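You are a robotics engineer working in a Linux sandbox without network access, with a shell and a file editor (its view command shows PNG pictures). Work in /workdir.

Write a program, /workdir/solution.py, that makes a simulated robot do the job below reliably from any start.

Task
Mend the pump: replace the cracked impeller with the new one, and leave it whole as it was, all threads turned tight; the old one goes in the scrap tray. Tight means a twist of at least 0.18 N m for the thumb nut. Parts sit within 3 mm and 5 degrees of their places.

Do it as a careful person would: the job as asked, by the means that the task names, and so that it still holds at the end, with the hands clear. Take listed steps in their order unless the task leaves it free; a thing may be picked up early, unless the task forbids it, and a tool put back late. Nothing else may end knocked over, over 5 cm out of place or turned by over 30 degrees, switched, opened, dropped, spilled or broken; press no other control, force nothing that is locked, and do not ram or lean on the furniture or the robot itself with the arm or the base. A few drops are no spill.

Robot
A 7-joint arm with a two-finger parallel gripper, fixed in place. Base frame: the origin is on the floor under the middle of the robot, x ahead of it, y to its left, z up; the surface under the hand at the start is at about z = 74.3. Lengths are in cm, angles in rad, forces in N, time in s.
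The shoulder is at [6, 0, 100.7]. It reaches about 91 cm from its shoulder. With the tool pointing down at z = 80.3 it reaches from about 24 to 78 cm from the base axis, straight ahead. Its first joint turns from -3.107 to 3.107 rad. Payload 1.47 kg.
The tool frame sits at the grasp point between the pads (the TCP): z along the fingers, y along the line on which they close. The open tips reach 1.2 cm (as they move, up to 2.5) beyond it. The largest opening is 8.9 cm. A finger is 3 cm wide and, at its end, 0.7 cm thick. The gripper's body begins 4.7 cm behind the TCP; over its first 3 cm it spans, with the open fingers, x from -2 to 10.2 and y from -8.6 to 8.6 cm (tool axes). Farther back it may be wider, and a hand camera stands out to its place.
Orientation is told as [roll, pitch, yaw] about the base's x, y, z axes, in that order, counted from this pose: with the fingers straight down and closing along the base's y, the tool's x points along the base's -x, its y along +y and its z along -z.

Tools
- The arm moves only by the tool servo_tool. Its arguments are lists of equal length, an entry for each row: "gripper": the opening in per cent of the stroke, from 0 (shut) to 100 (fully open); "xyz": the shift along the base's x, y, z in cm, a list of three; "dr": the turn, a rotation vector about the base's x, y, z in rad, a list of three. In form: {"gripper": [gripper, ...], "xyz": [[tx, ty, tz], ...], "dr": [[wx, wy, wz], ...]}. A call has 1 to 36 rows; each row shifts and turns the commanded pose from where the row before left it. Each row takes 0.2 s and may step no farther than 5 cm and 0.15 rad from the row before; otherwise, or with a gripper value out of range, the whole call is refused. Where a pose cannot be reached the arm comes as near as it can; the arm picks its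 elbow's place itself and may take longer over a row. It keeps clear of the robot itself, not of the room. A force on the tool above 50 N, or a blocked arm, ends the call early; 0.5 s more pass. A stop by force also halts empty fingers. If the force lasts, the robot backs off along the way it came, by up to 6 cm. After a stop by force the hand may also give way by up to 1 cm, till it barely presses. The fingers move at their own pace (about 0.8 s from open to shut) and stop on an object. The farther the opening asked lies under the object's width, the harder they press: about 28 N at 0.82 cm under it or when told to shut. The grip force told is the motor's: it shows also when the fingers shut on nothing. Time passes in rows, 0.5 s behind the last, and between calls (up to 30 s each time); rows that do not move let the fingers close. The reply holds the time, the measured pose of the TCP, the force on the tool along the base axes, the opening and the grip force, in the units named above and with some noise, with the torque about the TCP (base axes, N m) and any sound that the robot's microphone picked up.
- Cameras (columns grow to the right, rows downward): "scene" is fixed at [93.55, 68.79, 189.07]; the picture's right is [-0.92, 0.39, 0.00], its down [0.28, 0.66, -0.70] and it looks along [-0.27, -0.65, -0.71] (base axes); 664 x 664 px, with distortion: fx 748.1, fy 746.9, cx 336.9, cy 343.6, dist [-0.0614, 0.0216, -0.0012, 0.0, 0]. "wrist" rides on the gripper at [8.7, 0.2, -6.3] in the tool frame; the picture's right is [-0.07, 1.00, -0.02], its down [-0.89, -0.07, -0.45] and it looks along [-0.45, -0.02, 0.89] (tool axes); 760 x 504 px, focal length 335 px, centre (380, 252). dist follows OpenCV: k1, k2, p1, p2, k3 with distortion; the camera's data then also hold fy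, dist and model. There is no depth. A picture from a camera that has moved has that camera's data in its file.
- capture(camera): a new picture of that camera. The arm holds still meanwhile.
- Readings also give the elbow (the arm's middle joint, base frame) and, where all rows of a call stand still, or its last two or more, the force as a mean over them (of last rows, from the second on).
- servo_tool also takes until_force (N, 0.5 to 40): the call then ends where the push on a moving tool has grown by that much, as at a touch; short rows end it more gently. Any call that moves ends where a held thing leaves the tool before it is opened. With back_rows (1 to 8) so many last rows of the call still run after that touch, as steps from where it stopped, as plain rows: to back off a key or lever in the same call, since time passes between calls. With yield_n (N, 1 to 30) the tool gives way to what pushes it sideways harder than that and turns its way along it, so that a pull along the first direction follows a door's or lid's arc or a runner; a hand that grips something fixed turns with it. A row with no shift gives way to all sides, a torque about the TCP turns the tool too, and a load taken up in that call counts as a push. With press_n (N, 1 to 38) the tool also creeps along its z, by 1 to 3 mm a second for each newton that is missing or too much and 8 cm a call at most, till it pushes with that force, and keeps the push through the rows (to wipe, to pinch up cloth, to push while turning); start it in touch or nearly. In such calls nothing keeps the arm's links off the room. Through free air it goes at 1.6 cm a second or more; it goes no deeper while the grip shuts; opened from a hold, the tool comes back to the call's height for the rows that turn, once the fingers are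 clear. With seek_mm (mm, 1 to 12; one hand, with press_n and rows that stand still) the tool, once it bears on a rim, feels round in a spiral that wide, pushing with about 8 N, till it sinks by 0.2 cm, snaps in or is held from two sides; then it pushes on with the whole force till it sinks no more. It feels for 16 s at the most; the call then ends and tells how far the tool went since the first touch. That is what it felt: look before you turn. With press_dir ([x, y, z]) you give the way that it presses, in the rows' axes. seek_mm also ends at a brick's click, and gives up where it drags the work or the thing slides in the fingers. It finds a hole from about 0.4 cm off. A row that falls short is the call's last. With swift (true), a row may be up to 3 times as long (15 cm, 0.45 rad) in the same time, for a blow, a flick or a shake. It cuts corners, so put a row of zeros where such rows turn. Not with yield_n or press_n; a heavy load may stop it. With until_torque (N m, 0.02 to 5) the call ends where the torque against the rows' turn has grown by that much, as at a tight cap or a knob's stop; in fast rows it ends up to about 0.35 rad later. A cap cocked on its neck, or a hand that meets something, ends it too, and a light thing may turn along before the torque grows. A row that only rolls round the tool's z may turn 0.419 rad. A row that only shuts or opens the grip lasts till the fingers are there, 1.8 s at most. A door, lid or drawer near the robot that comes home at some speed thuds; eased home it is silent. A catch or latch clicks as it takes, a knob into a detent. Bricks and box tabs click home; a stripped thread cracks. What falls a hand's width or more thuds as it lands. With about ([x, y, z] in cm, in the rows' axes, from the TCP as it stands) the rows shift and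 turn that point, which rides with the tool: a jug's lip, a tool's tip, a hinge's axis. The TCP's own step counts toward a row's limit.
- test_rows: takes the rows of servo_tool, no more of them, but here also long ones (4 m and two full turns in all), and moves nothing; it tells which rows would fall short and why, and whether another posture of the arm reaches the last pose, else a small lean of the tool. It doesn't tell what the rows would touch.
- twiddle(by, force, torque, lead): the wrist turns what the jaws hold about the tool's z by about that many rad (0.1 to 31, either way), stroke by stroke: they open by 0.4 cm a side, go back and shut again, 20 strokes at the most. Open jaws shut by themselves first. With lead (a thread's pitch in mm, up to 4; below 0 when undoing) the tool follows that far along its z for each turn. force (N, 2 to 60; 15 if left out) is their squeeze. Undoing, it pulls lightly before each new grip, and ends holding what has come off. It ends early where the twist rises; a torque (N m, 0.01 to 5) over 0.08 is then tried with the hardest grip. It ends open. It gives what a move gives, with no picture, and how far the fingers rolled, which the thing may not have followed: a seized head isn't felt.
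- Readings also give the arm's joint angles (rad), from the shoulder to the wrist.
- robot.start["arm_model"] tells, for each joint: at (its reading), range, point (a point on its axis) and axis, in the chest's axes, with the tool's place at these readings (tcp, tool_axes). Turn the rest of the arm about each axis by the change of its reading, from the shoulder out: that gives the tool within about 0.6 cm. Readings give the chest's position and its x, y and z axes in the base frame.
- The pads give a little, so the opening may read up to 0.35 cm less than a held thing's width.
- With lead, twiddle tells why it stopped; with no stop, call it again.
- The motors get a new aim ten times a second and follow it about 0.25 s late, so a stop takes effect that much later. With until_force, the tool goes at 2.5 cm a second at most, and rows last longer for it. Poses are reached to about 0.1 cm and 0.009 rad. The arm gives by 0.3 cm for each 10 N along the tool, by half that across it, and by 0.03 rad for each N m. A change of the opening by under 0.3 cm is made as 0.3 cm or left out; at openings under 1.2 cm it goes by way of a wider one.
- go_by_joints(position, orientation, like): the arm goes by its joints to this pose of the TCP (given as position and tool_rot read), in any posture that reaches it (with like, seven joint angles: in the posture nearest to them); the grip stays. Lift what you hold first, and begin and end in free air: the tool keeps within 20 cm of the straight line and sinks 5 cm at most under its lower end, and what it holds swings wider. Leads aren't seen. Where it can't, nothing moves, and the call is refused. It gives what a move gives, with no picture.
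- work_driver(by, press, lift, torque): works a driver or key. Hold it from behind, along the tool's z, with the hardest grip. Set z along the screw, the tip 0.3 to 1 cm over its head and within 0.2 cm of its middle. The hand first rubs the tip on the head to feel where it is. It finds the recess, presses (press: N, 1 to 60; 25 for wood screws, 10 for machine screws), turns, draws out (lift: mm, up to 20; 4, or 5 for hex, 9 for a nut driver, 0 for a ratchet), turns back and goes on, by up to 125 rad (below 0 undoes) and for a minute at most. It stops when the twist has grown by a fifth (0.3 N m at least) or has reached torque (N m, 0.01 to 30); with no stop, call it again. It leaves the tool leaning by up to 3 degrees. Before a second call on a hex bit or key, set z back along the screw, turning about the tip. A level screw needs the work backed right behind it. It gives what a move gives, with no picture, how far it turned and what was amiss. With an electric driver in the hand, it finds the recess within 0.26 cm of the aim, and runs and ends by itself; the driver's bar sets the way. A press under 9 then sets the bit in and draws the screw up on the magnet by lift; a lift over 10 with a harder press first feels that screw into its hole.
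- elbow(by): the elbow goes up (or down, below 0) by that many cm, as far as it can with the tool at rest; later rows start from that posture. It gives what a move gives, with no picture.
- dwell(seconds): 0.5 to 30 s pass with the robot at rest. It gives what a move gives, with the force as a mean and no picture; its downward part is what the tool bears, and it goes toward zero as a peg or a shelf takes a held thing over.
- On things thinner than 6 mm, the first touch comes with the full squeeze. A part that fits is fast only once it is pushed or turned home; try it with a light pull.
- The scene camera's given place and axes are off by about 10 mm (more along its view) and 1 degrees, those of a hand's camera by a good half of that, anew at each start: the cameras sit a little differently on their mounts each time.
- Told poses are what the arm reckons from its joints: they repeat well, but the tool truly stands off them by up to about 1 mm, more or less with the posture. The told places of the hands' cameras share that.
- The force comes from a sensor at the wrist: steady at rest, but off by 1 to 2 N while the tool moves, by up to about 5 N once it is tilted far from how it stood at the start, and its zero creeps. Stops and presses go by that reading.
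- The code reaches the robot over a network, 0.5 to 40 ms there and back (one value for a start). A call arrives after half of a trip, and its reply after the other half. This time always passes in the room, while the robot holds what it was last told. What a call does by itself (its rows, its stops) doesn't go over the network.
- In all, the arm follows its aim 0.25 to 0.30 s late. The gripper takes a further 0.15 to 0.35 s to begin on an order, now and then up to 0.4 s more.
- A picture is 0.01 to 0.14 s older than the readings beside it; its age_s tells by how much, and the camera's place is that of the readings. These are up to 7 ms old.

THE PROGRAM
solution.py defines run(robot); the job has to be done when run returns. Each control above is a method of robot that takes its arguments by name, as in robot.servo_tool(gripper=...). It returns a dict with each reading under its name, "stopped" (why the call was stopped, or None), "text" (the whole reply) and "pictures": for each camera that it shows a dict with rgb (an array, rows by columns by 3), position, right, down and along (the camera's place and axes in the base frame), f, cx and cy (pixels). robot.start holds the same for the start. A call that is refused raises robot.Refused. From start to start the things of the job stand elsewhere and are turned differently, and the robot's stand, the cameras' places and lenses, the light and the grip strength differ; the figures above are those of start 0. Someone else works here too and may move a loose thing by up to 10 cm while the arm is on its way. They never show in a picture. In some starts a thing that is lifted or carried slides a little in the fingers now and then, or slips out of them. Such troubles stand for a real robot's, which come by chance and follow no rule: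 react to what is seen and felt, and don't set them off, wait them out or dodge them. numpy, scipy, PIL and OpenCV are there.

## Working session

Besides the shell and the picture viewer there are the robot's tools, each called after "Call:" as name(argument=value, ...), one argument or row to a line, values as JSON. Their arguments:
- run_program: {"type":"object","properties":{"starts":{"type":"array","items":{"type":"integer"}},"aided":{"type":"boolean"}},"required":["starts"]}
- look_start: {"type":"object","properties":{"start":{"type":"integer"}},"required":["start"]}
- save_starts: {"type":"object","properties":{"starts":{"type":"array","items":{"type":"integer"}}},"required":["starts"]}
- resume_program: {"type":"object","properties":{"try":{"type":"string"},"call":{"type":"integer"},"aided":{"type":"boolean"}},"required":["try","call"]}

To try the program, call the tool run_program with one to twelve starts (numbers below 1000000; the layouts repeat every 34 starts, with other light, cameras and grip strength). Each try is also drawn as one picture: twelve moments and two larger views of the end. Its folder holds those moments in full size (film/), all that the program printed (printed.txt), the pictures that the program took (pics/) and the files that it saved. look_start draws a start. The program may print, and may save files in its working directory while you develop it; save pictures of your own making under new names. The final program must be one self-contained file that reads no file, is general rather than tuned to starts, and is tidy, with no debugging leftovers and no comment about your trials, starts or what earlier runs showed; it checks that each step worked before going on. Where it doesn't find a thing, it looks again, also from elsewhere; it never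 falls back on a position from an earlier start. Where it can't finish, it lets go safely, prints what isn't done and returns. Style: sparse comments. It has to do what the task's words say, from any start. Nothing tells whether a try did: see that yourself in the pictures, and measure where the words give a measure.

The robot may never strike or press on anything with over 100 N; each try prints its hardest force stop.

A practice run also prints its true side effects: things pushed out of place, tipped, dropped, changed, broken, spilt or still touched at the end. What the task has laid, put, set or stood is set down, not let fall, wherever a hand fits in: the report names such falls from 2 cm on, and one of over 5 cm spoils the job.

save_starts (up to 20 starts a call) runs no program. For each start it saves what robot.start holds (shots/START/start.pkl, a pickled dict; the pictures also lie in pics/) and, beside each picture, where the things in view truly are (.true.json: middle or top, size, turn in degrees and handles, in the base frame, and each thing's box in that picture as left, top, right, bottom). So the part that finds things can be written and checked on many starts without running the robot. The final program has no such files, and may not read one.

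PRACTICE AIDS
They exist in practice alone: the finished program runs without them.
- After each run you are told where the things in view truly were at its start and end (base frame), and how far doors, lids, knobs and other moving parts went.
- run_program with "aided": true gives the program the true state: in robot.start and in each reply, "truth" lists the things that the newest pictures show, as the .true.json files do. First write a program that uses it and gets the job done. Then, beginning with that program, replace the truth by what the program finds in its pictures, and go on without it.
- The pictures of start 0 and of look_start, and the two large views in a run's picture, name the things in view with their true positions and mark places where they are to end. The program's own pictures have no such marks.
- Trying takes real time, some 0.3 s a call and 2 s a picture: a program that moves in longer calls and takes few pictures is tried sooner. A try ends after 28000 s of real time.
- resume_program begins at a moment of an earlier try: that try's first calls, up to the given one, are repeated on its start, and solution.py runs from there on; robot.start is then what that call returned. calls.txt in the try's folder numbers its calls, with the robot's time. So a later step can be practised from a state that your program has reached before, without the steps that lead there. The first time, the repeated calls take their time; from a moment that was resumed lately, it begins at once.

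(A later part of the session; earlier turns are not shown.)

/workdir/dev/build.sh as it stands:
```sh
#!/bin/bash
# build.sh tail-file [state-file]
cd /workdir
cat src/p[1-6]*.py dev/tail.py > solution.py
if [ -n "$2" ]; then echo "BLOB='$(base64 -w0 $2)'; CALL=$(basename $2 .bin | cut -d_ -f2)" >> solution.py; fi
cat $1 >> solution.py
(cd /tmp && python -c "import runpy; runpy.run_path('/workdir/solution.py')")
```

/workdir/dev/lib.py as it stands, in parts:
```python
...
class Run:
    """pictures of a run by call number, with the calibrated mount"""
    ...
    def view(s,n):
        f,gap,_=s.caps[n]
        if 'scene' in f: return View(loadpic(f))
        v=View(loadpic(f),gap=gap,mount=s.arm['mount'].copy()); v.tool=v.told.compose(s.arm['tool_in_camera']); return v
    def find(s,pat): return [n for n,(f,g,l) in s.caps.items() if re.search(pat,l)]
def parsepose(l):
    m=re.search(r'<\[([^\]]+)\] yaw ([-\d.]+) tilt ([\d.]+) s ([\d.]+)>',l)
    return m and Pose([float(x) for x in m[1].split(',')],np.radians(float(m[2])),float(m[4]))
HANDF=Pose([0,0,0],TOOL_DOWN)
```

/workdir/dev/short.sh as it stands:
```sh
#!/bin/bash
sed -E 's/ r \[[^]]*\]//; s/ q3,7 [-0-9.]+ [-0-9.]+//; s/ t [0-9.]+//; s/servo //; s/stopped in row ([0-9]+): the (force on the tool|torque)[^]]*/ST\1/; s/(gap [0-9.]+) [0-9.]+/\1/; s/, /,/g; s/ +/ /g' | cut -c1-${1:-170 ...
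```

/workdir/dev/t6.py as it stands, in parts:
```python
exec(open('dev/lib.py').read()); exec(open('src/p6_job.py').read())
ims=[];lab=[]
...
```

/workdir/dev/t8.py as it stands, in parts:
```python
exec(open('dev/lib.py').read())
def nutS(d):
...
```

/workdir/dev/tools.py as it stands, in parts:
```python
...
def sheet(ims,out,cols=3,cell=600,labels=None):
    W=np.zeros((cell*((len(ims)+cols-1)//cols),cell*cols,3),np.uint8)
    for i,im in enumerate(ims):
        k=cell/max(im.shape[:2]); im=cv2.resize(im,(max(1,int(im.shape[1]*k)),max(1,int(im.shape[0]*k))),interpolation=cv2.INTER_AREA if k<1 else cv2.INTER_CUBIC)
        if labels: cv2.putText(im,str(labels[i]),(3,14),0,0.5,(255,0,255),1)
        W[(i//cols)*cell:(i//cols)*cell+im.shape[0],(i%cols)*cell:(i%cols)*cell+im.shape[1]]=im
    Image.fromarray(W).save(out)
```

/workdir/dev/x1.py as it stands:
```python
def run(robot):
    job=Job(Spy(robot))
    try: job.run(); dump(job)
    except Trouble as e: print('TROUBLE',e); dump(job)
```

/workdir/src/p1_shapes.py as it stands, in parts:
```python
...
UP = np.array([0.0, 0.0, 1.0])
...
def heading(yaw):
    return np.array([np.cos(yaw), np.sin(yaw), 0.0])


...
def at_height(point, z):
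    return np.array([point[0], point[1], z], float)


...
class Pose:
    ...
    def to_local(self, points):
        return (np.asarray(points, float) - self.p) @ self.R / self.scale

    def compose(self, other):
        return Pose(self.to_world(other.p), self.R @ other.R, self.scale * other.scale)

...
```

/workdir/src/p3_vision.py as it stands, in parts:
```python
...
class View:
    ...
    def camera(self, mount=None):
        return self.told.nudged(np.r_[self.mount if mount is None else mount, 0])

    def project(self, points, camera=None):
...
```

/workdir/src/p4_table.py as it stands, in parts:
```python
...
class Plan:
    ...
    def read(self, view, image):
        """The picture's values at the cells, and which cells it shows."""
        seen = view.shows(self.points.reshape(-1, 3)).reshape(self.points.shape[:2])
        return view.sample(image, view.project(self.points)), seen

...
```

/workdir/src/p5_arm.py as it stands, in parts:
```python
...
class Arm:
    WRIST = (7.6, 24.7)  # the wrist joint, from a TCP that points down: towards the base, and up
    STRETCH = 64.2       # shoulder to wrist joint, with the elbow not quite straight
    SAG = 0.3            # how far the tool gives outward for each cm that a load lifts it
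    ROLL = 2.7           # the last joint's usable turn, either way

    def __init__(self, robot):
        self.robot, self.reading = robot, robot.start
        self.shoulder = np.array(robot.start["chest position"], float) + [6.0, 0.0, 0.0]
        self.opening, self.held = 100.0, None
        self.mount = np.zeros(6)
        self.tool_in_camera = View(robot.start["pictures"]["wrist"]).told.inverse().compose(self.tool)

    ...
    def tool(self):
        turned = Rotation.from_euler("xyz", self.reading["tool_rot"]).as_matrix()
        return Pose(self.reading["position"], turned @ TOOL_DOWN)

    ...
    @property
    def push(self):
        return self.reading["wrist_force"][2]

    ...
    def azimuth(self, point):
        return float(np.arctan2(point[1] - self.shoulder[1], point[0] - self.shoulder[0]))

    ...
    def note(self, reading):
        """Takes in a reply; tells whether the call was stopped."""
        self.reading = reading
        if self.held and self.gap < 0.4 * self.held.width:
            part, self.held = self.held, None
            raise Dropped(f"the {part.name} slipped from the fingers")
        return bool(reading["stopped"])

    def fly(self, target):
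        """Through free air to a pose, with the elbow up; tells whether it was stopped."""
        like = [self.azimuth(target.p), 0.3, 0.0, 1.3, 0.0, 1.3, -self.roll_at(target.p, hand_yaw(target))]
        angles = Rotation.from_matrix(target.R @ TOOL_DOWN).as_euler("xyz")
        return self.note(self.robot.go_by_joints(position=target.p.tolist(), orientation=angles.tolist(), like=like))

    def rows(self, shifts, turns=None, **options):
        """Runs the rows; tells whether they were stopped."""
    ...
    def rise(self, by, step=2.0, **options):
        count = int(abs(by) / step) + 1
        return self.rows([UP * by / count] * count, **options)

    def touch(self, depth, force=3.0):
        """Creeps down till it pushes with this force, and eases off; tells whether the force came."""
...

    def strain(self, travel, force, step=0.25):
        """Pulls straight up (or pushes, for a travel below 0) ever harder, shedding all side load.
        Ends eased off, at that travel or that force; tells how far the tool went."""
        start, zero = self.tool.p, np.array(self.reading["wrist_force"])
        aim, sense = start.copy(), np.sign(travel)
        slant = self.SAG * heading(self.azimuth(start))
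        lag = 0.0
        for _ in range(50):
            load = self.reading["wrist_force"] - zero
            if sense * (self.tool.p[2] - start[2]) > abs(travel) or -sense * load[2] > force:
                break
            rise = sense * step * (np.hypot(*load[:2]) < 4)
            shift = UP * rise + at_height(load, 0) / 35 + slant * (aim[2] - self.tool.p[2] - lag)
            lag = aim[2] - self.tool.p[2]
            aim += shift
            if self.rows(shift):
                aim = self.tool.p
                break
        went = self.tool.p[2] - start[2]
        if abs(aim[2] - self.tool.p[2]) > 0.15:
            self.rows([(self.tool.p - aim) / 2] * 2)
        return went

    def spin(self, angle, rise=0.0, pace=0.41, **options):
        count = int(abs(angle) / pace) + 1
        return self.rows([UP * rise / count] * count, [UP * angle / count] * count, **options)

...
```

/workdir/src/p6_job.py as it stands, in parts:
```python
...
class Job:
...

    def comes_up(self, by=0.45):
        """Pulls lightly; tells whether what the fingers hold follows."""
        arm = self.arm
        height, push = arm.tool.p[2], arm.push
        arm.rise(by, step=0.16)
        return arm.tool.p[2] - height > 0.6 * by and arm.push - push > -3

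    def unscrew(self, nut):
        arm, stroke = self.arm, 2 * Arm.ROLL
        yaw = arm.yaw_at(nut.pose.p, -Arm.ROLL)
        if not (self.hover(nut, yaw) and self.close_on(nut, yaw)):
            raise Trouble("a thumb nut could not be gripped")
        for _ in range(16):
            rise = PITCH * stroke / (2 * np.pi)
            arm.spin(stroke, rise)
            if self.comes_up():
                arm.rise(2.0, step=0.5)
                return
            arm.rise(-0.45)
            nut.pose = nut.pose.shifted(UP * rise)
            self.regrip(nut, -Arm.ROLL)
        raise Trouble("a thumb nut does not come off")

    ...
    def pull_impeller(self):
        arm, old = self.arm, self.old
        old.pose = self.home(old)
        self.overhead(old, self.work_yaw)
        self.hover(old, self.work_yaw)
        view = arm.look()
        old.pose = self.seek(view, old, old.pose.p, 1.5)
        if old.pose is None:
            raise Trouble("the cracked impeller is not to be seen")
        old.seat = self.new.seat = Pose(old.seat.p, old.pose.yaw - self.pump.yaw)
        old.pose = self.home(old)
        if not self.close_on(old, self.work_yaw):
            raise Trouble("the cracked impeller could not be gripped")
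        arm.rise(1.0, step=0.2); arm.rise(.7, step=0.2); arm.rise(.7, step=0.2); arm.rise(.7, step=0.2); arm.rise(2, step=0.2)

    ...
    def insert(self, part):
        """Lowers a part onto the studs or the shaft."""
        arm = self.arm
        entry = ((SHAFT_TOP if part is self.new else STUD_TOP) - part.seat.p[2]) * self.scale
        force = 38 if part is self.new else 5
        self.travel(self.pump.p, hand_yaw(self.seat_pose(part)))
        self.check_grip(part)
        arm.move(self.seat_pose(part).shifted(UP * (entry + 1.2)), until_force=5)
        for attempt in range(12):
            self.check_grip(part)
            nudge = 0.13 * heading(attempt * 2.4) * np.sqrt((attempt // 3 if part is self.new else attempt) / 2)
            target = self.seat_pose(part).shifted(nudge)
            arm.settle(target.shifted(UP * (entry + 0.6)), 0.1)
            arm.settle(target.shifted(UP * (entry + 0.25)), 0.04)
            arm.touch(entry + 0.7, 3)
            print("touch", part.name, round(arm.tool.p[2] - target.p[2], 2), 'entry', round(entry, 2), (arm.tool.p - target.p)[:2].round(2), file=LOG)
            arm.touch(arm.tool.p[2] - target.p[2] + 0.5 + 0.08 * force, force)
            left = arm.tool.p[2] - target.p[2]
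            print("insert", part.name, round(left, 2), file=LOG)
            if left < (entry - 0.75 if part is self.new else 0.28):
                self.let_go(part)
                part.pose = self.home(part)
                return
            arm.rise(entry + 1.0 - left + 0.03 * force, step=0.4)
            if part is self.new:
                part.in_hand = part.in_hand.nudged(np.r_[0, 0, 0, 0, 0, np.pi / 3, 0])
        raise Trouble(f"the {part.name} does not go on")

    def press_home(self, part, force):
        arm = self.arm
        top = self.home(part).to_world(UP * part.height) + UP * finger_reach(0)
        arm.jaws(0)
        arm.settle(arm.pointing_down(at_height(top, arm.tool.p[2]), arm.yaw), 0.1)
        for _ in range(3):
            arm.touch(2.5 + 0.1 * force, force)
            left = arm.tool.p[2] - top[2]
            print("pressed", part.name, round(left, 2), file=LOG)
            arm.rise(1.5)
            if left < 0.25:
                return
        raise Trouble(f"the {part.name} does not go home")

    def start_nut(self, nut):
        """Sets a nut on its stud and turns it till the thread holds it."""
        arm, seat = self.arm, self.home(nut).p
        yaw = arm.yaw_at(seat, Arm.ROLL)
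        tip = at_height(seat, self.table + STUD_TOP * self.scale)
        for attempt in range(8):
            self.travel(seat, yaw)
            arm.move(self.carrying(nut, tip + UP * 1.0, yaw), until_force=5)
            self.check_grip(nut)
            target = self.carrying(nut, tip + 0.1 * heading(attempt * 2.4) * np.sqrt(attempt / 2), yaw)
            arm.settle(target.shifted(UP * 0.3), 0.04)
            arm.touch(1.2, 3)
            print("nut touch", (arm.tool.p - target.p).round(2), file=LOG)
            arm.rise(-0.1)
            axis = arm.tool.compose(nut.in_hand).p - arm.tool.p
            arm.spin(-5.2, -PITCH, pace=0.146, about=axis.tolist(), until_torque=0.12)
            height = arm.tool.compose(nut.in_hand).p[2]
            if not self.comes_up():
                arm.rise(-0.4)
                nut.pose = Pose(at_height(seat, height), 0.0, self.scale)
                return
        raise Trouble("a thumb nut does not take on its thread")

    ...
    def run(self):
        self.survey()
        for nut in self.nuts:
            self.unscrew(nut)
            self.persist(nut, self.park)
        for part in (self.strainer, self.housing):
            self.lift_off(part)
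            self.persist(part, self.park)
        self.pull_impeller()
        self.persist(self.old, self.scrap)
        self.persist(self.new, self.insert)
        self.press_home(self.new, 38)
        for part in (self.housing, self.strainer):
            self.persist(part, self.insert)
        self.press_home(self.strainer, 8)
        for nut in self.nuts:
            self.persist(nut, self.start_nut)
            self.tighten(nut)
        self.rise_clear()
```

```bash
cd /workdir; for s in 1 3; do echo == $s; grep -B5 -A10 "held thing left" runs/017_start$s/log.txt | grep -v "capture\|^> " | dev/short.sh 190 | head -26; done; for s in 1 2 3 5 6 7 8 9 13 25; do echo $s $(grep "< grip" runs/017_start$s/log.txt | sed -E 's/< grip (.).*(True|False) in hand <\[(.*), (.*), (.*)\] yaw.*tilt ([0-9]*).*/\1\2 \3 \5 \6;/; s/True//'); done
```

```text
== 1
 #73 3 [0.0,0.0,3.14,0.0] p [54.63,-19.68,97.16] F [0.3,-0.3,-0.4] T 0.0 gap 2.5 
 #74 go_by 0 {'sition': [66.6,5.66,97.18]} p [66.6,5.7,97.14] F [0.0,-0.3,-0.3] T 0.0 gap 2.5 
< grip thumb nut True in hand <[0.07,-0.02,-2.89] yaw -124.6 tilt 0.9 s 0.955>
 #76 6 [0.07,0.0,-19.3,-0.0] {'_force': 5} p [66.54,5.64,88.81] F [0.2,-0.2,0.2] T 0.01 gap 0.0 ['heard: thud','stopped in row 3: the held thing left the tool; the commande']
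 #79 4 [0.0,0.0,8.37,0.0] p [66.57,5.62,97.21] F [0.0,-0.2,0.0] T 0.0 gap 0.0 
 #80 go_by 0 {'sition': [66.54,5.64,97.18]} p [66.56,5.61,97.17] F [0.0,-0.2,0.2] T 0.0 gap 0.0 
< seek thumb nut [66.54,5.64,73.71] 2 = None 
< seek thumb nut [66.54,5.64,73.71] 16 = <[77.71,7.12,73.65] yaw 0.0 tilt 0.0 s 0.955> 0.71 [5.56 5.32 4.78]
 #82 go_by 0 {'sition': [77.71,7.12,97.18]} p [77.71,7.11,97.17] F [0.2,-0.2,0.1] T 0.02 gap 0.0 
--
 #320 7 [0.04,-0.08,-1.61,0.0] {'_force': 4} p [66.75,5.68,76.13] F [0.3,-0.6,-0.1] T -0.01 gap 3.58 
 #321 2 [-0.03,0.01,0.03,-0.01] p [66.75,5.68,76.14] F [0.5,-0.6,-0.1] T 0.01 gap 3.58 
 #322 1 [0.0,0.0,0.0,0.0] p [66.75,5.7,76.17] F [0.1,-0.2,0.6] T 0.0 gap 2.43 
 #323 3 [0.0,0.0,2.0,0.0] p [66.73,5.66,78.16] F [0.4,-0.8,-0.5] T -0.01 gap 2.43 
 #324 8 [0.0,0.0,19.02,-0.0] p [66.7,5.71,92.18] F [-0.1,-0.7,-0.8] T -0.02 gap 0.0 ['heard: thud','stopped in row 6: the held thing left the tool; the commande']
 #327 3 [0.0,0.0,5.0,-0.0] p [66.73,5.69,97.2] F [0.4,-0.5,-0.3] T 0.0 gap 0.0 
 #328 go_by 0 {'sition': [66.7,5.71,97.18]} p [66.73,5.69,97.18] F [0.3,-0.6,-0.2] T 0.0 gap 0.0 
< seek thumb nut [66.7,5.71,73.71] 2 = <[66.46,5.26,73.7] yaw 0.0 tilt 0.0 s 0.955> 0.79 [5.17 4.89 4.39]
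 #330 go_by 0 {'sition': [66.46,5.26,97.18]} p [66.5,5.26,97.17] F [0.1,-0.6,-0.2] T -0.01 gap 0.0 
 #331 1 [0.0,0.0,0.0,0.0] p [66.48,5.26,97.21] F [0.4,-0.6,0.1] T -0.01 gap 3.58 
== 3
 #139 3 [0.0,0.0,3.23,0.0] p [37.07,-47.37,97.31] F [-0.2,0.3,-0.5] T -0.01 gap 2.52 
 #140 go_by 0 {'sition': [66.73,-19.13,97.32]} p [66.74,-19.16,97.31] F [-0.3,0.0,-0.2] T 0.0 gap 2.52 
< grip thumb nut True in hand <[0.08,0.1,-2.82] yaw -114.8 tilt 0.0 s 0.992>
 #142 7 [0.09,0.1,-20.06,-0.0] {'_force': 5} p [66.68,-19.06,89.17] F [-0.3,0.3,0.2] T 0.0 gap 0.0 ['stopped in row 3: the held thing left the tool; the commande']
 #145 4 [0.0,0.0,8.15,-0.0] p [66.7,-19.1,97.31] F [-0.4,0.2,0.2] T 0.0 gap 0.0 
 #146 go_by 0 {'sition': [66.68,-19.06,97.32]} p [66.7,-19.09,97.26] F [-0.4,0.2,0.0] T -0.01 gap 0.0 
< seek thumb nut [66.68,-19.06,73.23] 2 = None 
< seek thumb nut [66.68,-19.06,73.23] 16 = <[79.19,-19.24,73.16] yaw 0.0 tilt 0.0 s 0.992> 0.73 [5.6 5.56 4.94]
 #148 go_by 0 {'sition': [79.19,-19.24,97.32]} p [79.15,-19.22,97.38] F [-0.2,-0.2,0.4] T 0.03 gap 0.0 
--
 #207 2 [-0.11,-0.01,0.02,0.01] p [42.3,-43.79,90.98] F [-0.2,-0.4,0.1] T 0.01 gap 3.33 
 #208 6 [0.05,-0.05,-1.31,-0.0] {'_force': 4} p [42.34,-43.86,89.73] F [-0.6,-0.1,0.1] T 0.01 gap 3.33 
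 #209 1 [0.0,0.0,0.0,0.0] p [42.35,-43.93,89.74] F [1.0,-2.1,0.3] T 0.0 gap 1.78 
 #210 6 [0.0,0.0,1.0,0.0] p [42.34,-43.92,89.75] F [5.6,-6.9,-14.9] T 0.0 gap 1.78 
 #211 4 [0.0,0.0,0.7,0.0] p [42.31,-43.89,89.82] F [9.0,-11.1,-24.3] T 0.01 gap 1.78 
 #212 4 [0.0,0.0,0.7,0.0] p [42.31,-43.86,92.23] F [-0.7,-0.4,0.2] T 0.0 gap 0.0 ['stopped in row 4: the held thing left the tool; the commande']
1 t 0.07 -2.89 0; t 0.04 -3.04 2; t 0.07 -3.03 0; s -0.11 -3.06 0; h -0.02 -4.84 0; c -0.05 -4.19 2; n -0.13 -4.04 0; n -0.17 -3.99 0; h -0.05 -4.87 0; h -0.05 -4.88 0; s 0.06 -3.15 0; s 0.07 -3.17 0; t 0.03 -3.0 1; t -0.02 -2.79 1;
2 t 0.16 -2.92 0; t -0.02 -2.87 1; s -0.09 -3.1 1; h 0.02 -4.82 0; c -0.01 -4.13 2; n 0.02 -3.99 1; n -0.01 -3.96 1; h 0.02 -4.81 0; h 0.01 -4.81 0; s 0.1 -3.24 0; s 0.1 -3.25 0; t -0.16 -2.68 1; t -0.12 -2.65 1;
3 t 0.06 -2.92 1; t 0.08 -2.82 0; t 0.26 -3.43 9; s 0.02 -3.12 0; h 0.06 -4.81 0;
5 t -0.05 -2.72 1; t 0.04 -2.87 0; s -0.02 -3.09 0; h 0.07 -4.77 0;
6 t 0.11 -2.94 0; t 0.01 -2.72 1; s -0.03 -3.16 0; h 0.0 -4.87 0; c 0.02 -4.1 0; n -0.1 -4.03 0; n -0.09 -4.04 0; h -0.03 -4.81 0; h -0.03 -4.8 0; s -0.08 -3.19 0; s -0.08 -3.2 0; t -0.0 -2.88 0; t 0.02 -2.72 0; t -0.21 -2.7 2;
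7 t -0.0 -2.77 2; t 0.13 -2.86 1; s -0.0 -3.18 1; h -0.0 -4.91 1; c 0.04 -4.32 3; n 0.06 -4.11 0; n 0.03 -4.08 1;
8 t 0.1 -2.8 1; t 0.08 -2.85 1; s -0.08 -3.12 0; h 0.04 -4.96 0; c 0.01 -4.29 2; n -0.11 -4.09 0; n -0.15 -4.05 0; h -0.04 -4.95 0; h -0.05 -4.94 0; s -0.05 -3.13 0; s -0.07 -3.13 0; t -0.12 -2.74 0; t -0.08 -2.75 1;
9 t 0.08 -2.81 1; t -0.08 -2.75 1; s -0.07 -3.21 0; h 0.05 -4.87 0; c -0.02 -4.15 0; n 0.03 -4.11 0; n -0.01 -4.07 0; h 0.07 -4.85 1; h 0.07 -4.85 1; s -0.06 -3.18 0; s -0.07 -3.18 0; t -0.23 -2.49 1; t -0.12 -2.62 2;
13 t -0.04 -2.69 0; t 0.02 -2.74 1; s -0.06 -3.2 0; h -0.01 -4.95 0; c -0.01 -4.36 2; n -0.04 -4.23 0; n -0.07 -4.2 0;
25 t 0.08 -2.86 1; t 0.07 -2.92 1; s -0.08 -3.08 0; h -0.06 -4.67 0; c 0.02 -4.05 3; n -0.07 -3.89 0; n -0.19 -3.79 0; h 0.09 -4.99 2; h 0.1 -4.99 2; s 0.01 -3.09 0; s -0.01 -3.09 0; t -0.16 -2.64 2; t -0.11 -3.19 2;
```

```bash
cd /workdir; cat > dev/t7.py <<'E'
exec(open('dev/lib.py').read())
ims=[];lab=[]
for s in (1,3):
    r=Run(17,s)
    for n in r.find('thumb nut'):
        if (s==1 and 78<n<345) or (s==3 and n>146):
            v=r.view(n); l=r.caps[n][2]
            if 'None' in l: l=r.lines[r.lines.index(l)+1]
            p=parsepose(l)
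            if 'grip' in l: p=v.tool.compose(HANDF.compose(p))
            c=v.project(p.p+UP).astype(int); h=int(2.6*v.focal[0]/v.camera().to_local(p.p)[2])
            ims.append(v.rgb[max(c[1]-h,0):c[1]+h,c[0]-h:c[0]+h].copy()); lab.append((s,n))
sheet(ims,'v/a.png',5,260,lab)
E
python dev/t7.py; ls runs/017_start1/film
```

```text
00_0s.png
01_62s.png
02_90s.png
03_127s.png
04_177s.png
05_229s.png
06_320s.png
07_407s.png
08_568s.png
09_767s.png
10_852s.png
11_962s.pngTraceback (most recent call last):
  File "/workdir/dev/t7.py", line 11, in <module>
    c=v.project(p.p+UP).astype(int); h=int(2.6*v.focal[0]/v.camera().to_local(p.p)[2])
                ^^^
AttributeError: 'NoneType' object has no attribute 'p'
```

View /workdir/v/a.png

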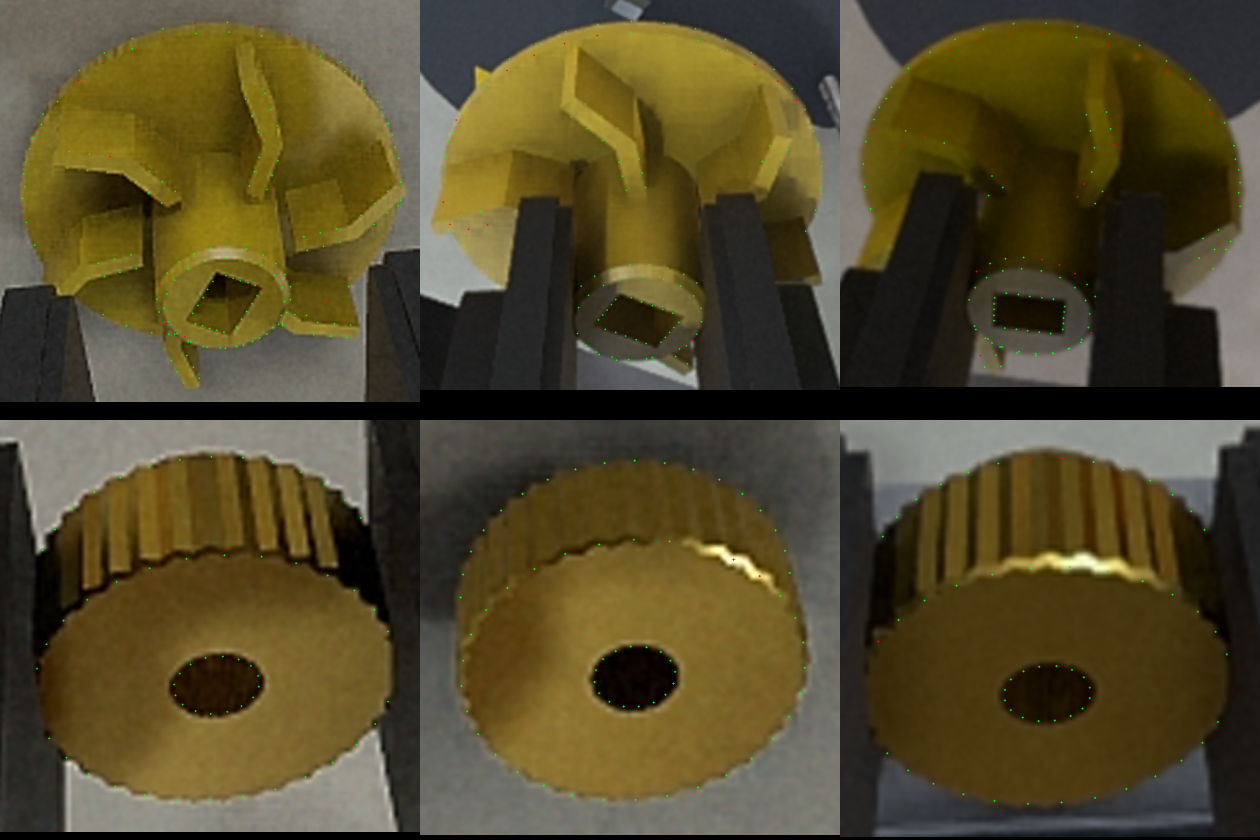

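```bash
cd /workdir; sed -i 's/^            p=parsepose(l)$/            p=parsepose(l)\n            if not p: print(s,n,l); continue/' dev/t7.py; python dev/t7.py; grep "thumb nut" runs/017_start1/log.txt | sed -n '5,32p' | cut -c1-140
```

```text
1 326 > fetch thumb nut @ 326
< grip thumb nut True in hand <[0.07, -0.02, -2.89] yaw -124.6 tilt 0.9 s 0.955>
> fetch thumb nut @ 78
> locate thumb nut @ 78
< seek  thumb nut [66.54, 5.64, 73.71] 2 = None  
< seek  thumb nut [66.54, 5.64, 73.71] 16 = <[77.71, 7.12, 73.65] yaw 0.0 tilt 0.0 s 0.955> 0.71 [5.56 5.32 4.78]
< seek  thumb nut [77.71, 7.12, 73.65] 2 = <[77.73, 7.23, 73.4] yaw 0.0 tilt 0.0 s 0.955> 0.64 [4.96 4.67 4.19]
> park thumb nut @ 91
< grip thumb nut True in hand <[0.04, -0.02, -3.04] yaw 61.6 tilt 2.2 s 0.955>
> unscrew thumb nut @ 98
> park thumb nut @ 154
< grip thumb nut True in hand <[0.07, -0.02, -3.03] yaw -111.6 tilt 0.2 s 0.955>
> fetch thumb nut @ 311
> locate thumb nut @ 311
< seek  thumb nut [66.66, 5.63, 73.71] 2 = <[66.59, 5.39, 73.69] yaw 0.0 tilt 0.0 s 0.955> 0.79 [5.38 5.1  4.61]
< seek  thumb nut [66.59, 5.39, 73.69] 2 = <[66.72, 5.69, 73.38] yaw 0.0 tilt 0.0 s 0.955> 0.57 [4.88 4.59 4.1 ]
> start_nut thumb nut @ 323
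> fetch thumb nut @ 326
> locate thumb nut @ 326
< seek  thumb nut [66.7, 5.71, 73.71] 2 = <[66.46, 5.26, 73.7] yaw 0.0 tilt 0.0 s 0.955> 0.79 [5.17 4.89 4.39]
< seek  thumb nut [66.46, 5.26, 73.7] 2 = <[66.49, 5.39, 73.44] yaw 0.0 tilt 0.0 s 0.955> 0.59 [4.9  4.59 4.12]
> start_nut thumb nut @ 337
< grip thumb nut True in hand <[0.03, -0.04, -3.0] yaw 121.6 tilt 1.8 s 0.955>
> tighten thumb nut @ 349
> press_home thumb nut 3 @ 393
pressed thumb nut 0.02
> fetch thumb nut @ 396
> locate thumb nut @ 396
< seek  thumb nut [60.2, 8.42, 73.71] 2 = <[60.17, 8.32, 73.69] yaw 0.0 tilt 0.0 s 0.955> 0.88 [5.28 5.   4.46]
```

View /workdir/v/a.png

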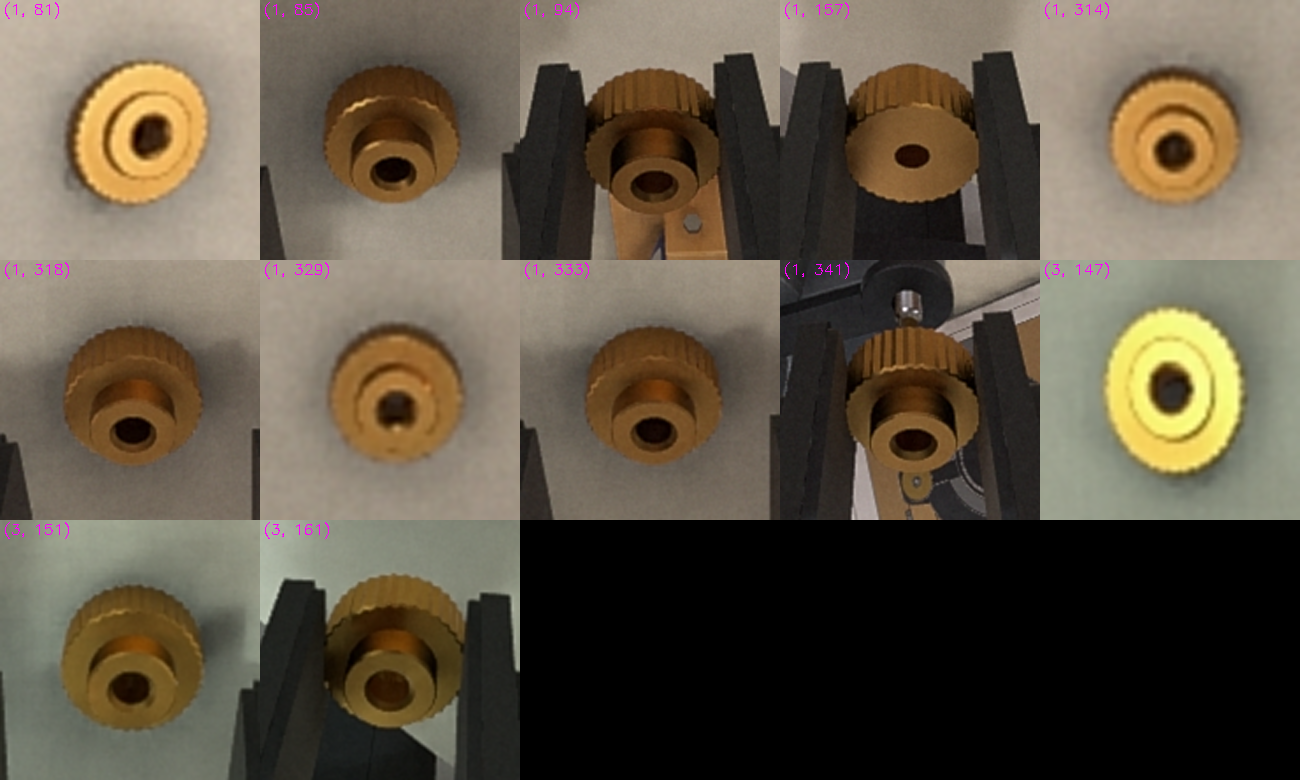

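```bash
cd /workdir; python - <<'E'
s=open('src/p5_arm.py').read()
i=s.index('    def strain('); j=s.index('    def spin(')
s=s[:i]+'''    def shed(self, load):
        """Steps so as to be rid of this load. The arm gives most on a slant, upward and outward."""
        slant = UP + 0.5 * heading(self.azimuth(self.tool.p))
        self.rows(0.028 * load + 0.035 * slant * (slant @ load))

    def ease(self):
        for _ in range(6):
            if np.linalg.norm(self.load) > 3:
                self.shed(self.load * min(1, 15 / np.linalg.norm(self.load)))

    def strain(self, travel, force):
        """Pulls straight up ever harder (or pushes, for a travel below 0), with no side load.
        Ends eased off, at that travel or that force; tells whether it went all the way."""
        goal, sense = self.tool.p[2] + travel, np.sign(travel)
        for _ in range(45):
            if sense * (self.tool.p[2] - goal) > 0 or -sense * self.load[2] > force:
                break
            self.shed(at_height(self.load, 4 * sense))
        went = sense * (self.tool.p[2] - goal) > 0
        self.ease()
        return went

'''+s[j:]
s=s.replace("    SAG = 0.3            # how far the tool gives outward for each cm that a load lifts it\n","")
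s=s.replace('''    def push(self):
        return self.reading["wrist_force"][2]''','''    def load(self):
        return self.reading["wrist_force"] - self.tare''')
s=s.replace("        self.mount = np.zeros(6)\n","        self.mount, self.tare = np.zeros(6), np.zeros(3)\n")
s=s.replace('''        return self.note(self.robot.go_by_joints(position=target.p.tolist(), orientation=angles.tolist(), like=like))''','''        if self.note(self.robot.go_by_joints(position=target.p.tolist(), orientation=angles.tolist(), like=like)):
            return True
        self.tare = np.array(self.reading["wrist_force"], float)
        return False''')
open('src/p5_arm.py','w').write(s)
s=open('src/p6_job.py').read()
i=s.index('    def comes_up('); j=s.index('    def unscrew(')
s=s[:i]+s[j:]
s=s.replace("if self.comes_up():","if arm.strain(0.35, 4):").replace("            arm.rise(-0.45)\n","")
s=s.replace('''            if not self.comes_up():
                arm.rise(-0.4)
''','''            if not arm.strain(0.35, 5):
''').replace("            arm.rise(-0.1)\n","            arm.rise(-0.2)\n")
s=s.replace("arm.rise(1.0, step=0.2); arm.rise(.7, step=0.2); arm.rise(.7, step=0.2); arm.rise(.7, step=0.2); arm.rise(2, step=0.2)","arm.strain(1.8, 38)\n        arm.rise(2, step=0.3)")
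s=s.replace("            arm.touch(arm.tool.p[2] - target.p[2] + 0.5 + 0.08 * force, force)\n","            if arm.tool.p[2] - target.p[2] > 0.2:\n                arm.strain(target.p[2] + 0.15 - arm.tool.p[2], force)\n")
s=s.replace("force = 38 if part is self.new else 5","force = 18 if part is self.new else 4").replace("entry - 0.75 if","entry - 0.65 if")
s=s.replace("            arm.touch(2.5 + 0.1 * force, force)\n","            arm.touch(2.5)\n            if force > 3:\n                arm.strain(-2.0, force)\n")
s=s.replace("self.press_home(self.new, 38)","self.press_home(self.new, 36)")
open('src/p6_job.py','w').write(s)
E
dev/build.sh dev/x1.py
```

```text
(no output)
```

Call:
run_program(
  starts=[3,5,7,13,10,11,12,14,15,16,17,18],
  aided=true,
)

```text
start 3: the program ran to its end; ended at 904 s after 507 calls; force stops 0; side effects: none; picture: runs/020_start3/film.png
truly, at the start (base frame, cm): new impeller middle [12.1, -43.9, 74.4], turned -79.0 degrees; pump housing middle [41.2, -42.1, 87.1], turned -146.0 degrees; pump strainer middle [42.4, -43.9, 88.8], turned -146.0 degrees; thumb nut middle [47.7, -40.4, 88.8], turned -146.0 degrees; thumb nut middle [37.1, -47.5, 88.8], turned -146.0 degrees; sump scrap top [24.7, -56.8, 73.5], turned -168.0 degrees
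truly, at the end (base frame, cm): pump housing middle [41.2, -42.0, 87.1], turned -146.0 degrees; pump strainer middle [42.4, -43.9, 88.8], turned -146.0 degrees; thumb nut middle [47.7, -40.4, 88.8], turned 141.0 degrees; thumb nut middle [37.1, -47.5, 88.8], turned 11.0 degrees; cracked impeller middle [24.7, -56.6, 74.8], turned -146.0 degrees; sump scrap top [24.7, -56.8, 73.5], turned -168.0 degrees; scrap tray middle [24.7, -56.8, 74.4], turned -168.0 degrees
DROP thumb nut 299.8 [ 61.48 -28.24  96.9 ]

start 5: the program ran to its end; ended at 918 s after 495 calls; force stops 0; side effects: none; picture: runs/020_start5/film.png
truly, at the start (base frame, cm): new impeller middle [61.4, -23.4, 75.4], turned 44.0 degrees; pump housing middle [50.6, -35.0, 87.6], turned -133.0 degrees; pump strainer middle [52.1, -36.5, 89.3], turned -133.0 degrees; thumb nut middle [56.3, -32.0, 89.3], turned -133.0 degrees; thumb nut middle [47.9, -41.0, 89.3], turned -133.0 degrees; sump scrap top [32.2, -36.6, 74.5], turned -129.0 degrees
truly, at the end (base frame, cm): pump housing middle [50.6, -35.1, 87.6], turned -133.0 degrees; pump strainer middle [52.1, -36.5, 89.3], turned -133.0 degrees; thumb nut middle [56.3, -32.0, 89.3], turned 80.0 degrees; thumb nut middle [47.9, -41.0, 89.3], turned 102.0 degrees; cracked impeller middle [32.1, -36.7, 75.8], turned -127.0 degrees; sump scrap top [32.2, -36.6, 74.5], turned -129.0 degrees; scrap tray middle [32.2, -36.6, 75.4], turned -129.0 degrees; leaflet middle [81.9, -43.1, 86.8], turned -141.0 degrees
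DROP housing 528.4 [ 69.69 -13.45  88.81]

start 7: the program ran to its end; ended at 810 s after 491 calls; force stops 0; side effects: sump nut0 is still touched; picture: runs/020_start7/film.png
truly, at the start (base frame, cm): new impeller middle [31.7, -38.4, 74.7], turned 54.0 degrees; pump housing middle [51.9, -43.6, 87.8], turned -132.0 degrees; pump strainer middle [53.6, -45.1, 89.6], turned -132.0 degrees; thumb nut middle [58.0, -40.2, 89.5], turned -132.0 degrees; thumb nut middle [49.2, -50.0, 89.5], turned -132.0 degrees; sump scrap top [36.8, -59.5, 73.7], turned 48.0 degrees
truly, at the end (base frame, cm): pump housing middle [51.9, -43.5, 87.8], turned -131.0 degrees; pump strainer middle [53.5, -45.2, 89.6], turned -131.0 degrees; thumb nut middle [59.6, -39.2, 89.5], turned 25.0 degrees; thumb nut middle [61.4, -12.2, 74.2], turned 45.0 degrees; cracked impeller middle [36.8, -59.4, 75.1], turned -162.0 degrees; sump scrap top [36.8, -59.5, 73.7], turned 48.0 degrees; leaflet middle [80.1, -47.3, 86.5], turned -133.0 degrees; scrap tray middle [36.8, -59.5, 74.6], turned 48.0 degrees
DROP thumb nut 147.1 [ 70.07 -11.67  92.98]
DROP thumb nut 177.1 [ 70.03 -11.67  89.11]
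TROUBLE a thumb nut does not take on its thread

start 13: the program ran to its end; ended at 463 s after 240 calls; force stops 0; side effects: none; picture: runs/020_start13/film.png
truly, at the start (base frame, cm): new impeller middle [21.0, -47.9, 76.3], turned -78.0 degrees; pump housing middle [45.0, -38.8, 90.1], turned -138.0 degrees; pump strainer middle [46.7, -40.6, 92.1], turned -138.0 degrees; thumb nut middle [51.8, -36.0, 92.0], turned -138.0 degrees; thumb nut middle [41.5, -45.3, 92.0], turned -138.0 degrees; sump scrap top [36.1, -52.9, 76.1], turned 106.0 degrees; scrap tray middle [36.1, -52.9, 76.9], turned 106.0 degrees
truly, at the end (base frame, cm): new impeller middle [21.0, -47.9, 76.3], turned -78.0 degrees; pump housing middle [45.0, -38.8, 90.1], turned -138.0 degrees; pump strainer middle [46.7, -40.6, 92.1], turned -138.0 degrees; thumb nut middle [70.0, -12.9, 75.8], turned -98.0 degrees; thumb nut middle [40.2, -23.6, 75.8], turned -137.0 degrees; sump scrap top [36.1, -52.9, 76.1], turned 106.0 degrees; scrap tray middle [36.1, -52.9, 76.9], turned 106.0 degrees; leaflet middle [82.0, -28.9, 87.4], turned -133.0 degrees; white round brick middle [66.9, 10.1, 76.1], turned 56.0 degrees; white two-by-four brick middle [72.7, 4.8, 76.1], turned -116.0 degrees
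DROP thumb nut 186.2 [ 68.86 -15.02 100.24]
DROP thumb nut 370.9 [ 23.47 -36.03 100.56]
TROUBLE the thumb nut could not be picked up

start 10: the program ran to its end; ended at 858 s after 467 calls; force stops 0; side effects: none; picture: runs/020_start10/film.png
truly, at the start (base frame, cm): new impeller middle [34.9, -29.7, 75.7], turned 65.0 degrees; pump housing middle [50.1, -31.4, 88.1], turned -135.0 degrees; pump strainer middle [51.7, -33.0, 89.9], turned -135.0 degrees; thumb nut middle [56.1, -28.6, 89.8], turned -135.0 degrees; thumb nut middle [47.3, -37.4, 89.8], turned -135.0 degrees; sump scrap top [31.0, -41.6, 74.8], turned -144.0 degrees; scrap tray middle [31.0, -41.6, 75.7], turned -144.0 degrees
truly, at the end (base frame, cm): pump housing middle [50.1, -31.5, 88.1], turned -135.0 degrees; pump strainer middle [51.6, -33.0, 89.9], turned -135.0 degrees; thumb nut middle [56.1, -28.6, 89.8], turned -29.0 degrees; thumb nut middle [47.3, -37.4, 89.8], turned 40.0 degrees; cracked impeller middle [30.8, -41.6, 76.1], turned -10.0 degrees; sump scrap top [31.0, -41.6, 74.8], turned -144.0 degrees; scrap tray middle [31.0, -41.6, 75.7], turned -144.0 degrees; leaflet middle [86.4, -21.9, 87.0], turned -139.0 degrees
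DROP housing 347.6 [ 60.1  -13.2   83.38]

start 11: the program crashed; ended at 357 s after 182 calls; force stops 0; side effects: sump impeller old is still touched; picture: runs/020_start11/film.png
truly, at the start (base frame, cm): new impeller middle [39.0, -45.3, 74.7], turned 134.0 degrees; pump housing middle [53.6, -39.1, 86.7], turned -127.0 degrees; pump strainer middle [55.3, -40.3, 88.4], turned -127.0 degrees; thumb nut middle [58.9, -35.5, 88.3], turned -127.0 degrees; thumb nut middle [51.7, -45.1, 88.3], turned -127.0 degrees; sump scrap top [43.2, -61.0, 73.9], turned -125.0 degrees
truly, at the end (base frame, cm): new impeller middle [39.0, -45.3, 74.7], turned 134.0 degrees; pump housing middle [61.3, -17.1, 75.2], turned -128.0 degrees; pump strainer middle [42.4, -29.3, 74.7], turned -166.0 degrees; thumb nut middle [48.5, -17.7, 74.2], turned 41.0 degrees; thumb nut middle [71.1, -7.2, 74.2], turned 53.0 degrees; cracked impeller middle [43.1, -61.4, 93.8], turned -146.0 degrees; sump scrap top [43.2, -61.0, 73.9], turned -125.0 degrees; scrap tray middle [43.2, -61.0, 74.7], turned -125.0 degrees
Traceback (most recent call last):
  File "solution.py", line 1367, in run
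    try: job.run(); dump(job)
         ~~~~~~~^^
  File "solution.py", line 1297, in run
    self.persist(self.old, self.scrap)
    ~~~~~~~~~~~~^^^^^^^^^^^^^^^^^^^^^^
  File "solution.py", line 1281, in persist
    return step(part)
  File "solution.py", line 1355, in g
    r=f(self,*a,**k)
  File "solution.py", line 1179, in scrap
    if self.set_down(self.old, self.tray + UP * 0.6, yaw, slack=0.9):
       ~~~~~~~~~~~~~^^^^^^^^^^^^^^^^^^^^^^^^^^^^^^^^^^^^^^^^^^^^^^^^
  File "solution.py", line 1106, in set_down
    self.travel(point, yaw)
    ~~~~~~~~~~~^^^^^^^^^^^^
  File "solution.py", line 826, in travel
    if self.arm.fly(self.arm.pointing_down(point, yaw)):
       ~~~~~~~~~~~~^^^^^^^^^^^^^^^^^^^^^^^^^^^^^^^^^^^^
  File "solution.py", line 683, in fly
    if self.note(self.robot.go_by_joints(position=target.p.tolist(), orientation=angles.tolist(), like=like)):
                 ~~~~~~~~~~~~~~~~~~~~~~~^^^^^^^^^^^^^^^^^^^^^^^^^^^^^^^^^^^^^^^^^^^^^^^^^^^^^^^^^^^^^^^^^^^^
  File "solution.py", line 1315, in f
    l=getattr(s.r,name)(**k); s.n+=1
Refused: it found no way there; nothing moved

start 12: the program ran to its end; ended at 884 s after 471 calls; force stops 0; side effects: none; picture: runs/020_start12/film.png
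truly, at the start (base frame, cm): new impeller middle [10.2, -40.3, 74.4], turned -124.0 degrees; pump housing middle [30.3, -48.1, 88.1], turned -150.0 degrees; pump strainer middle [31.5, -50.2, 90.1], turned -150.0 degrees; thumb nut middle [37.4, -46.7, 90.0], turned -150.0 degrees; thumb nut middle [25.5, -53.6, 90.0], turned -150.0 degrees; sump scrap top [17.0, -62.9, 73.4], turned 126.0 degrees; scrap tray middle [17.0, -62.9, 74.3], turned 126.0 degrees
truly, at the end (base frame, cm): pump housing middle [30.3, -48.1, 88.1], turned -150.0 degrees; pump strainer middle [31.5, -50.1, 90.1], turned -150.0 degrees; thumb nut middle [37.4, -46.7, 90.0], turned -23.0 degrees; thumb nut middle [25.5, -53.6, 90.0], turned -12.0 degrees; cracked impeller middle [17.3, -63.0, 74.8], turned -150.0 degrees; sump scrap top [17.0, -62.9, 73.4], turned 126.0 degrees; scrap tray middle [17.0, -62.9, 74.3], turned 126.0 degrees; leaflet middle [64.2, -57.3, 86.1], turned -144.0 degrees

start 14: the program ran to its end; ended at 891 s after 490 calls; force stops 0; side effects: none; picture: runs/020_start14/film.png
truly, at the start (base frame, cm): new impeller middle [29.7, -36.9, 75.6], turned 32.0 degrees; pump housing middle [52.3, -24.7, 88.2], turned -131.0 degrees; pump strainer middle [53.9, -26.1, 90.0], turned -131.0 degrees; thumb nut middle [58.1, -21.4, 89.9], turned -131.0 degrees; thumb nut middle [49.8, -30.9, 89.9], turned -131.0 degrees; sump scrap top [40.1, -44.9, 74.7], turned 40.0 degrees
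truly, at the end (base frame, cm): pump housing middle [52.3, -24.7, 88.2], turned -131.0 degrees; pump strainer middle [53.9, -26.2, 90.0], turned -131.0 degrees; thumb nut middle [58.1, -21.4, 89.9], turned 122.0 degrees; thumb nut middle [49.8, -30.9, 89.9], turned 123.0 degrees; cracked impeller middle [40.0, -45.1, 76.0], turned -161.0 degrees; sump scrap top [40.1, -44.9, 74.7], turned 40.0 degrees; scrap tray middle [40.1, -44.9, 75.6], turned 40.0 degrees; leaflet middle [81.5, -33.0, 87.4], turned -133.0 degrees

start 15: the program crashed; ended at 425 s after 223 calls; force stops 0; side effects: sump impeller old is still touched; picture: runs/020_start15/film.png
truly, at the start (base frame, cm): new impeller middle [44.5, -25.8, 74.8], turned 10.0 degrees; pump housing middle [60.6, -29.7, 87.9], turned -128.0 degrees; pump strainer middle [62.4, -31.1, 89.7], turned -128.0 degrees; thumb nut middle [66.4, -25.9, 89.6], turned -128.0 degrees; thumb nut middle [58.4, -36.3, 89.6], turned -128.0 degrees; sump scrap top [59.2, -54.1, 73.9], turned -163.0 degrees
truly, at the end (base frame, cm): new impeller middle [44.5, -25.8, 74.8], turned 10.0 degrees; pump housing middle [68.8, -9.4, 75.4], turned -128.0 degrees; pump strainer middle [55.1, -12.8, 74.9], turned -83.0 degrees; thumb nut middle [44.8, -39.0, 74.3], turned -172.0 degrees; thumb nut middle [71.7, 3.6, 74.3], turned 67.0 degrees; cracked impeller middle [59.9, -54.8, 95.4], turned -144.0 degrees; sump scrap top [59.2, -54.1, 73.9], turned -163.0 degrees; scrap tray middle [59.2, -54.1, 74.8], turned -163.0 degrees; leaflet middle [86.9, -32.1, 85.9], turned -130.0 degrees
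Traceback (most recent call last):
  File "solution.py", line 1367, in run
    try: job.run(); dump(job)
         ~~~~~~~^^
  File "solution.py", line 1297, in run
    self.persist(self.old, self.scrap)
    ~~~~~~~~~~~~^^^^^^^^^^^^^^^^^^^^^^
  File "solution.py", line 1281, in persist
    return step(part)
  File "solution.py", line 1355, in g
    r=f(self,*a,**k)
  File "solution.py", line 1179, in scrap
    if self.set_down(self.old, self.tray + UP * 0.6, yaw, slack=0.9):
       ~~~~~~~~~~~~~^^^^^^^^^^^^^^^^^^^^^^^^^^^^^^^^^^^^^^^^^^^^^^^^
  File "solution.py", line 1106, in set_down
    self.travel(point, yaw)
    ~~~~~~~~~~~^^^^^^^^^^^^
  File "solution.py", line 826, in travel
    if self.arm.fly(self.arm.pointing_down(point, yaw)):
       ~~~~~~~~~~~~^^^^^^^^^^^^^^^^^^^^^^^^^^^^^^^^^^^^
  File "solution.py", line 683, in fly
    if self.note(self.robot.go_by_joints(position=target.p.tolist(), orientation=angles.tolist(), like=like)):
                 ~~~~~~~~~~~~~~~~~~~~~~~^^^^^^^^^^^^^^^^^^^^^^^^^^^^^^^^^^^^^^^^^^^^^^^^^^^^^^^^^^^^^^^^^^^^
  File "solution.py", line 1315, in f
    l=getattr(s.r,name)(**k); s.n+=1
Refused: it found no way there; nothing moved

start 16: the program ran to its end; ended at 896 s after 480 calls; force stops 0; side effects: none; picture: runs/020_start16/film.png
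truly, at the start (base frame, cm): new impeller middle [48.2, -30.5, 75.8], turned -129.0 degrees; pump housing middle [62.3, -25.1, 89.4], turned -122.0 degrees; pump strainer middle [64.3, -26.4, 91.3], turned -122.0 degrees; thumb nut middle [67.9, -20.6, 91.2], turned -122.0 degrees; thumb nut middle [60.7, -32.1, 91.2], turned -122.0 degrees; sump scrap top [61.4, -49.9, 74.8], turned 129.0 degrees
truly, at the end (base frame, cm): pump housing middle [62.3, -25.0, 89.4], turned -122.0 degrees; pump strainer middle [64.3, -26.3, 91.3], turned -122.0 degrees; thumb nut middle [67.9, -20.6, 91.2], turned -51.0 degrees; thumb nut middle [60.7, -32.1, 91.2], turned 63.0 degrees; cracked impeller middle [61.2, -49.8, 76.2], turned -90.0 degrees; sump scrap top [61.4, -49.9, 74.8], turned 129.0 degrees; scrap tray middle [61.4, -49.9, 75.6], turned 129.0 degrees; leaflet middle [94.2, -14.3, 87.3], turned -123.0 degrees

start 17: the program ran to its end; ended at 899 s after 498 calls; force stops 0; side effects: none; picture: runs/020_start17/film.png
truly, at the start (base frame, cm): new impeller middle [46.8, -27.3, 75.8], turned -142.0 degrees; pump housing middle [59.2, -28.2, 89.3], turned -125.0 degrees; pump strainer middle [61.1, -29.5, 91.2], turned -125.0 degrees; thumb nut middle [65.0, -24.0, 91.2], turned -125.0 degrees; thumb nut middle [57.2, -35.1, 91.2], turned -125.0 degrees; sump scrap top [44.9, -47.9, 74.8], turned -97.0 degrees
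truly, at the end (base frame, cm): pump housing middle [59.1, -28.1, 89.3], turned -125.0 degrees; pump strainer middle [61.1, -29.6, 91.2], turned -125.0 degrees; thumb nut middle [65.0, -24.0, 91.2], turned 176.0 degrees; thumb nut middle [57.2, -35.1, 91.2], turned -173.0 degrees; cracked impeller middle [44.8, -48.2, 76.2], turned -100.0 degrees; sump scrap top [44.9, -47.9, 74.8], turned -97.0 degrees; scrap tray middle [44.9, -47.9, 75.7], turned -97.0 degrees; leaflet middle [93.7, -22.5, 86.7], turned -135.0 degrees

start 18: the program ran to its end; ended at 901 s after 477 calls; force stops 0; side effects: none; picture: runs/020_start18/film.png
truly, at the start (base frame, cm): new impeller middle [31.3, -29.4, 74.9], turned -97.0 degrees; pump housing middle [48.2, -38.3, 88.4], turned -136.0 degrees; pump strainer middle [49.8, -40.0, 90.3], turned -136.0 degrees; thumb nut middle [54.7, -35.3, 90.2], turned -136.0 degrees; thumb nut middle [45.0, -44.8, 90.2], turned -136.0 degrees; sump scrap top [35.1, -58.0, 73.9], turned -130.0 degrees
truly, at the end (base frame, cm): pump housing middle [48.2, -38.4, 88.4], turned -135.0 degrees; pump strainer middle [49.8, -40.1, 90.3], turned -135.0 degrees; thumb nut middle [54.7, -35.3, 90.2], turned -104.0 degrees; thumb nut middle [45.0, -44.8, 90.2], turned -101.0 degrees; cracked impeller middle [35.1, -58.0, 75.2], turned -136.0 degrees; sump scrap top [35.1, -58.0, 73.9], turned -130.0 degrees; scrap tray middle [35.1, -58.0, 74.7], turned -130.0 degrees; leaflet middle [84.3, -40.8, 85.9], turned -124.0 degrees
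```

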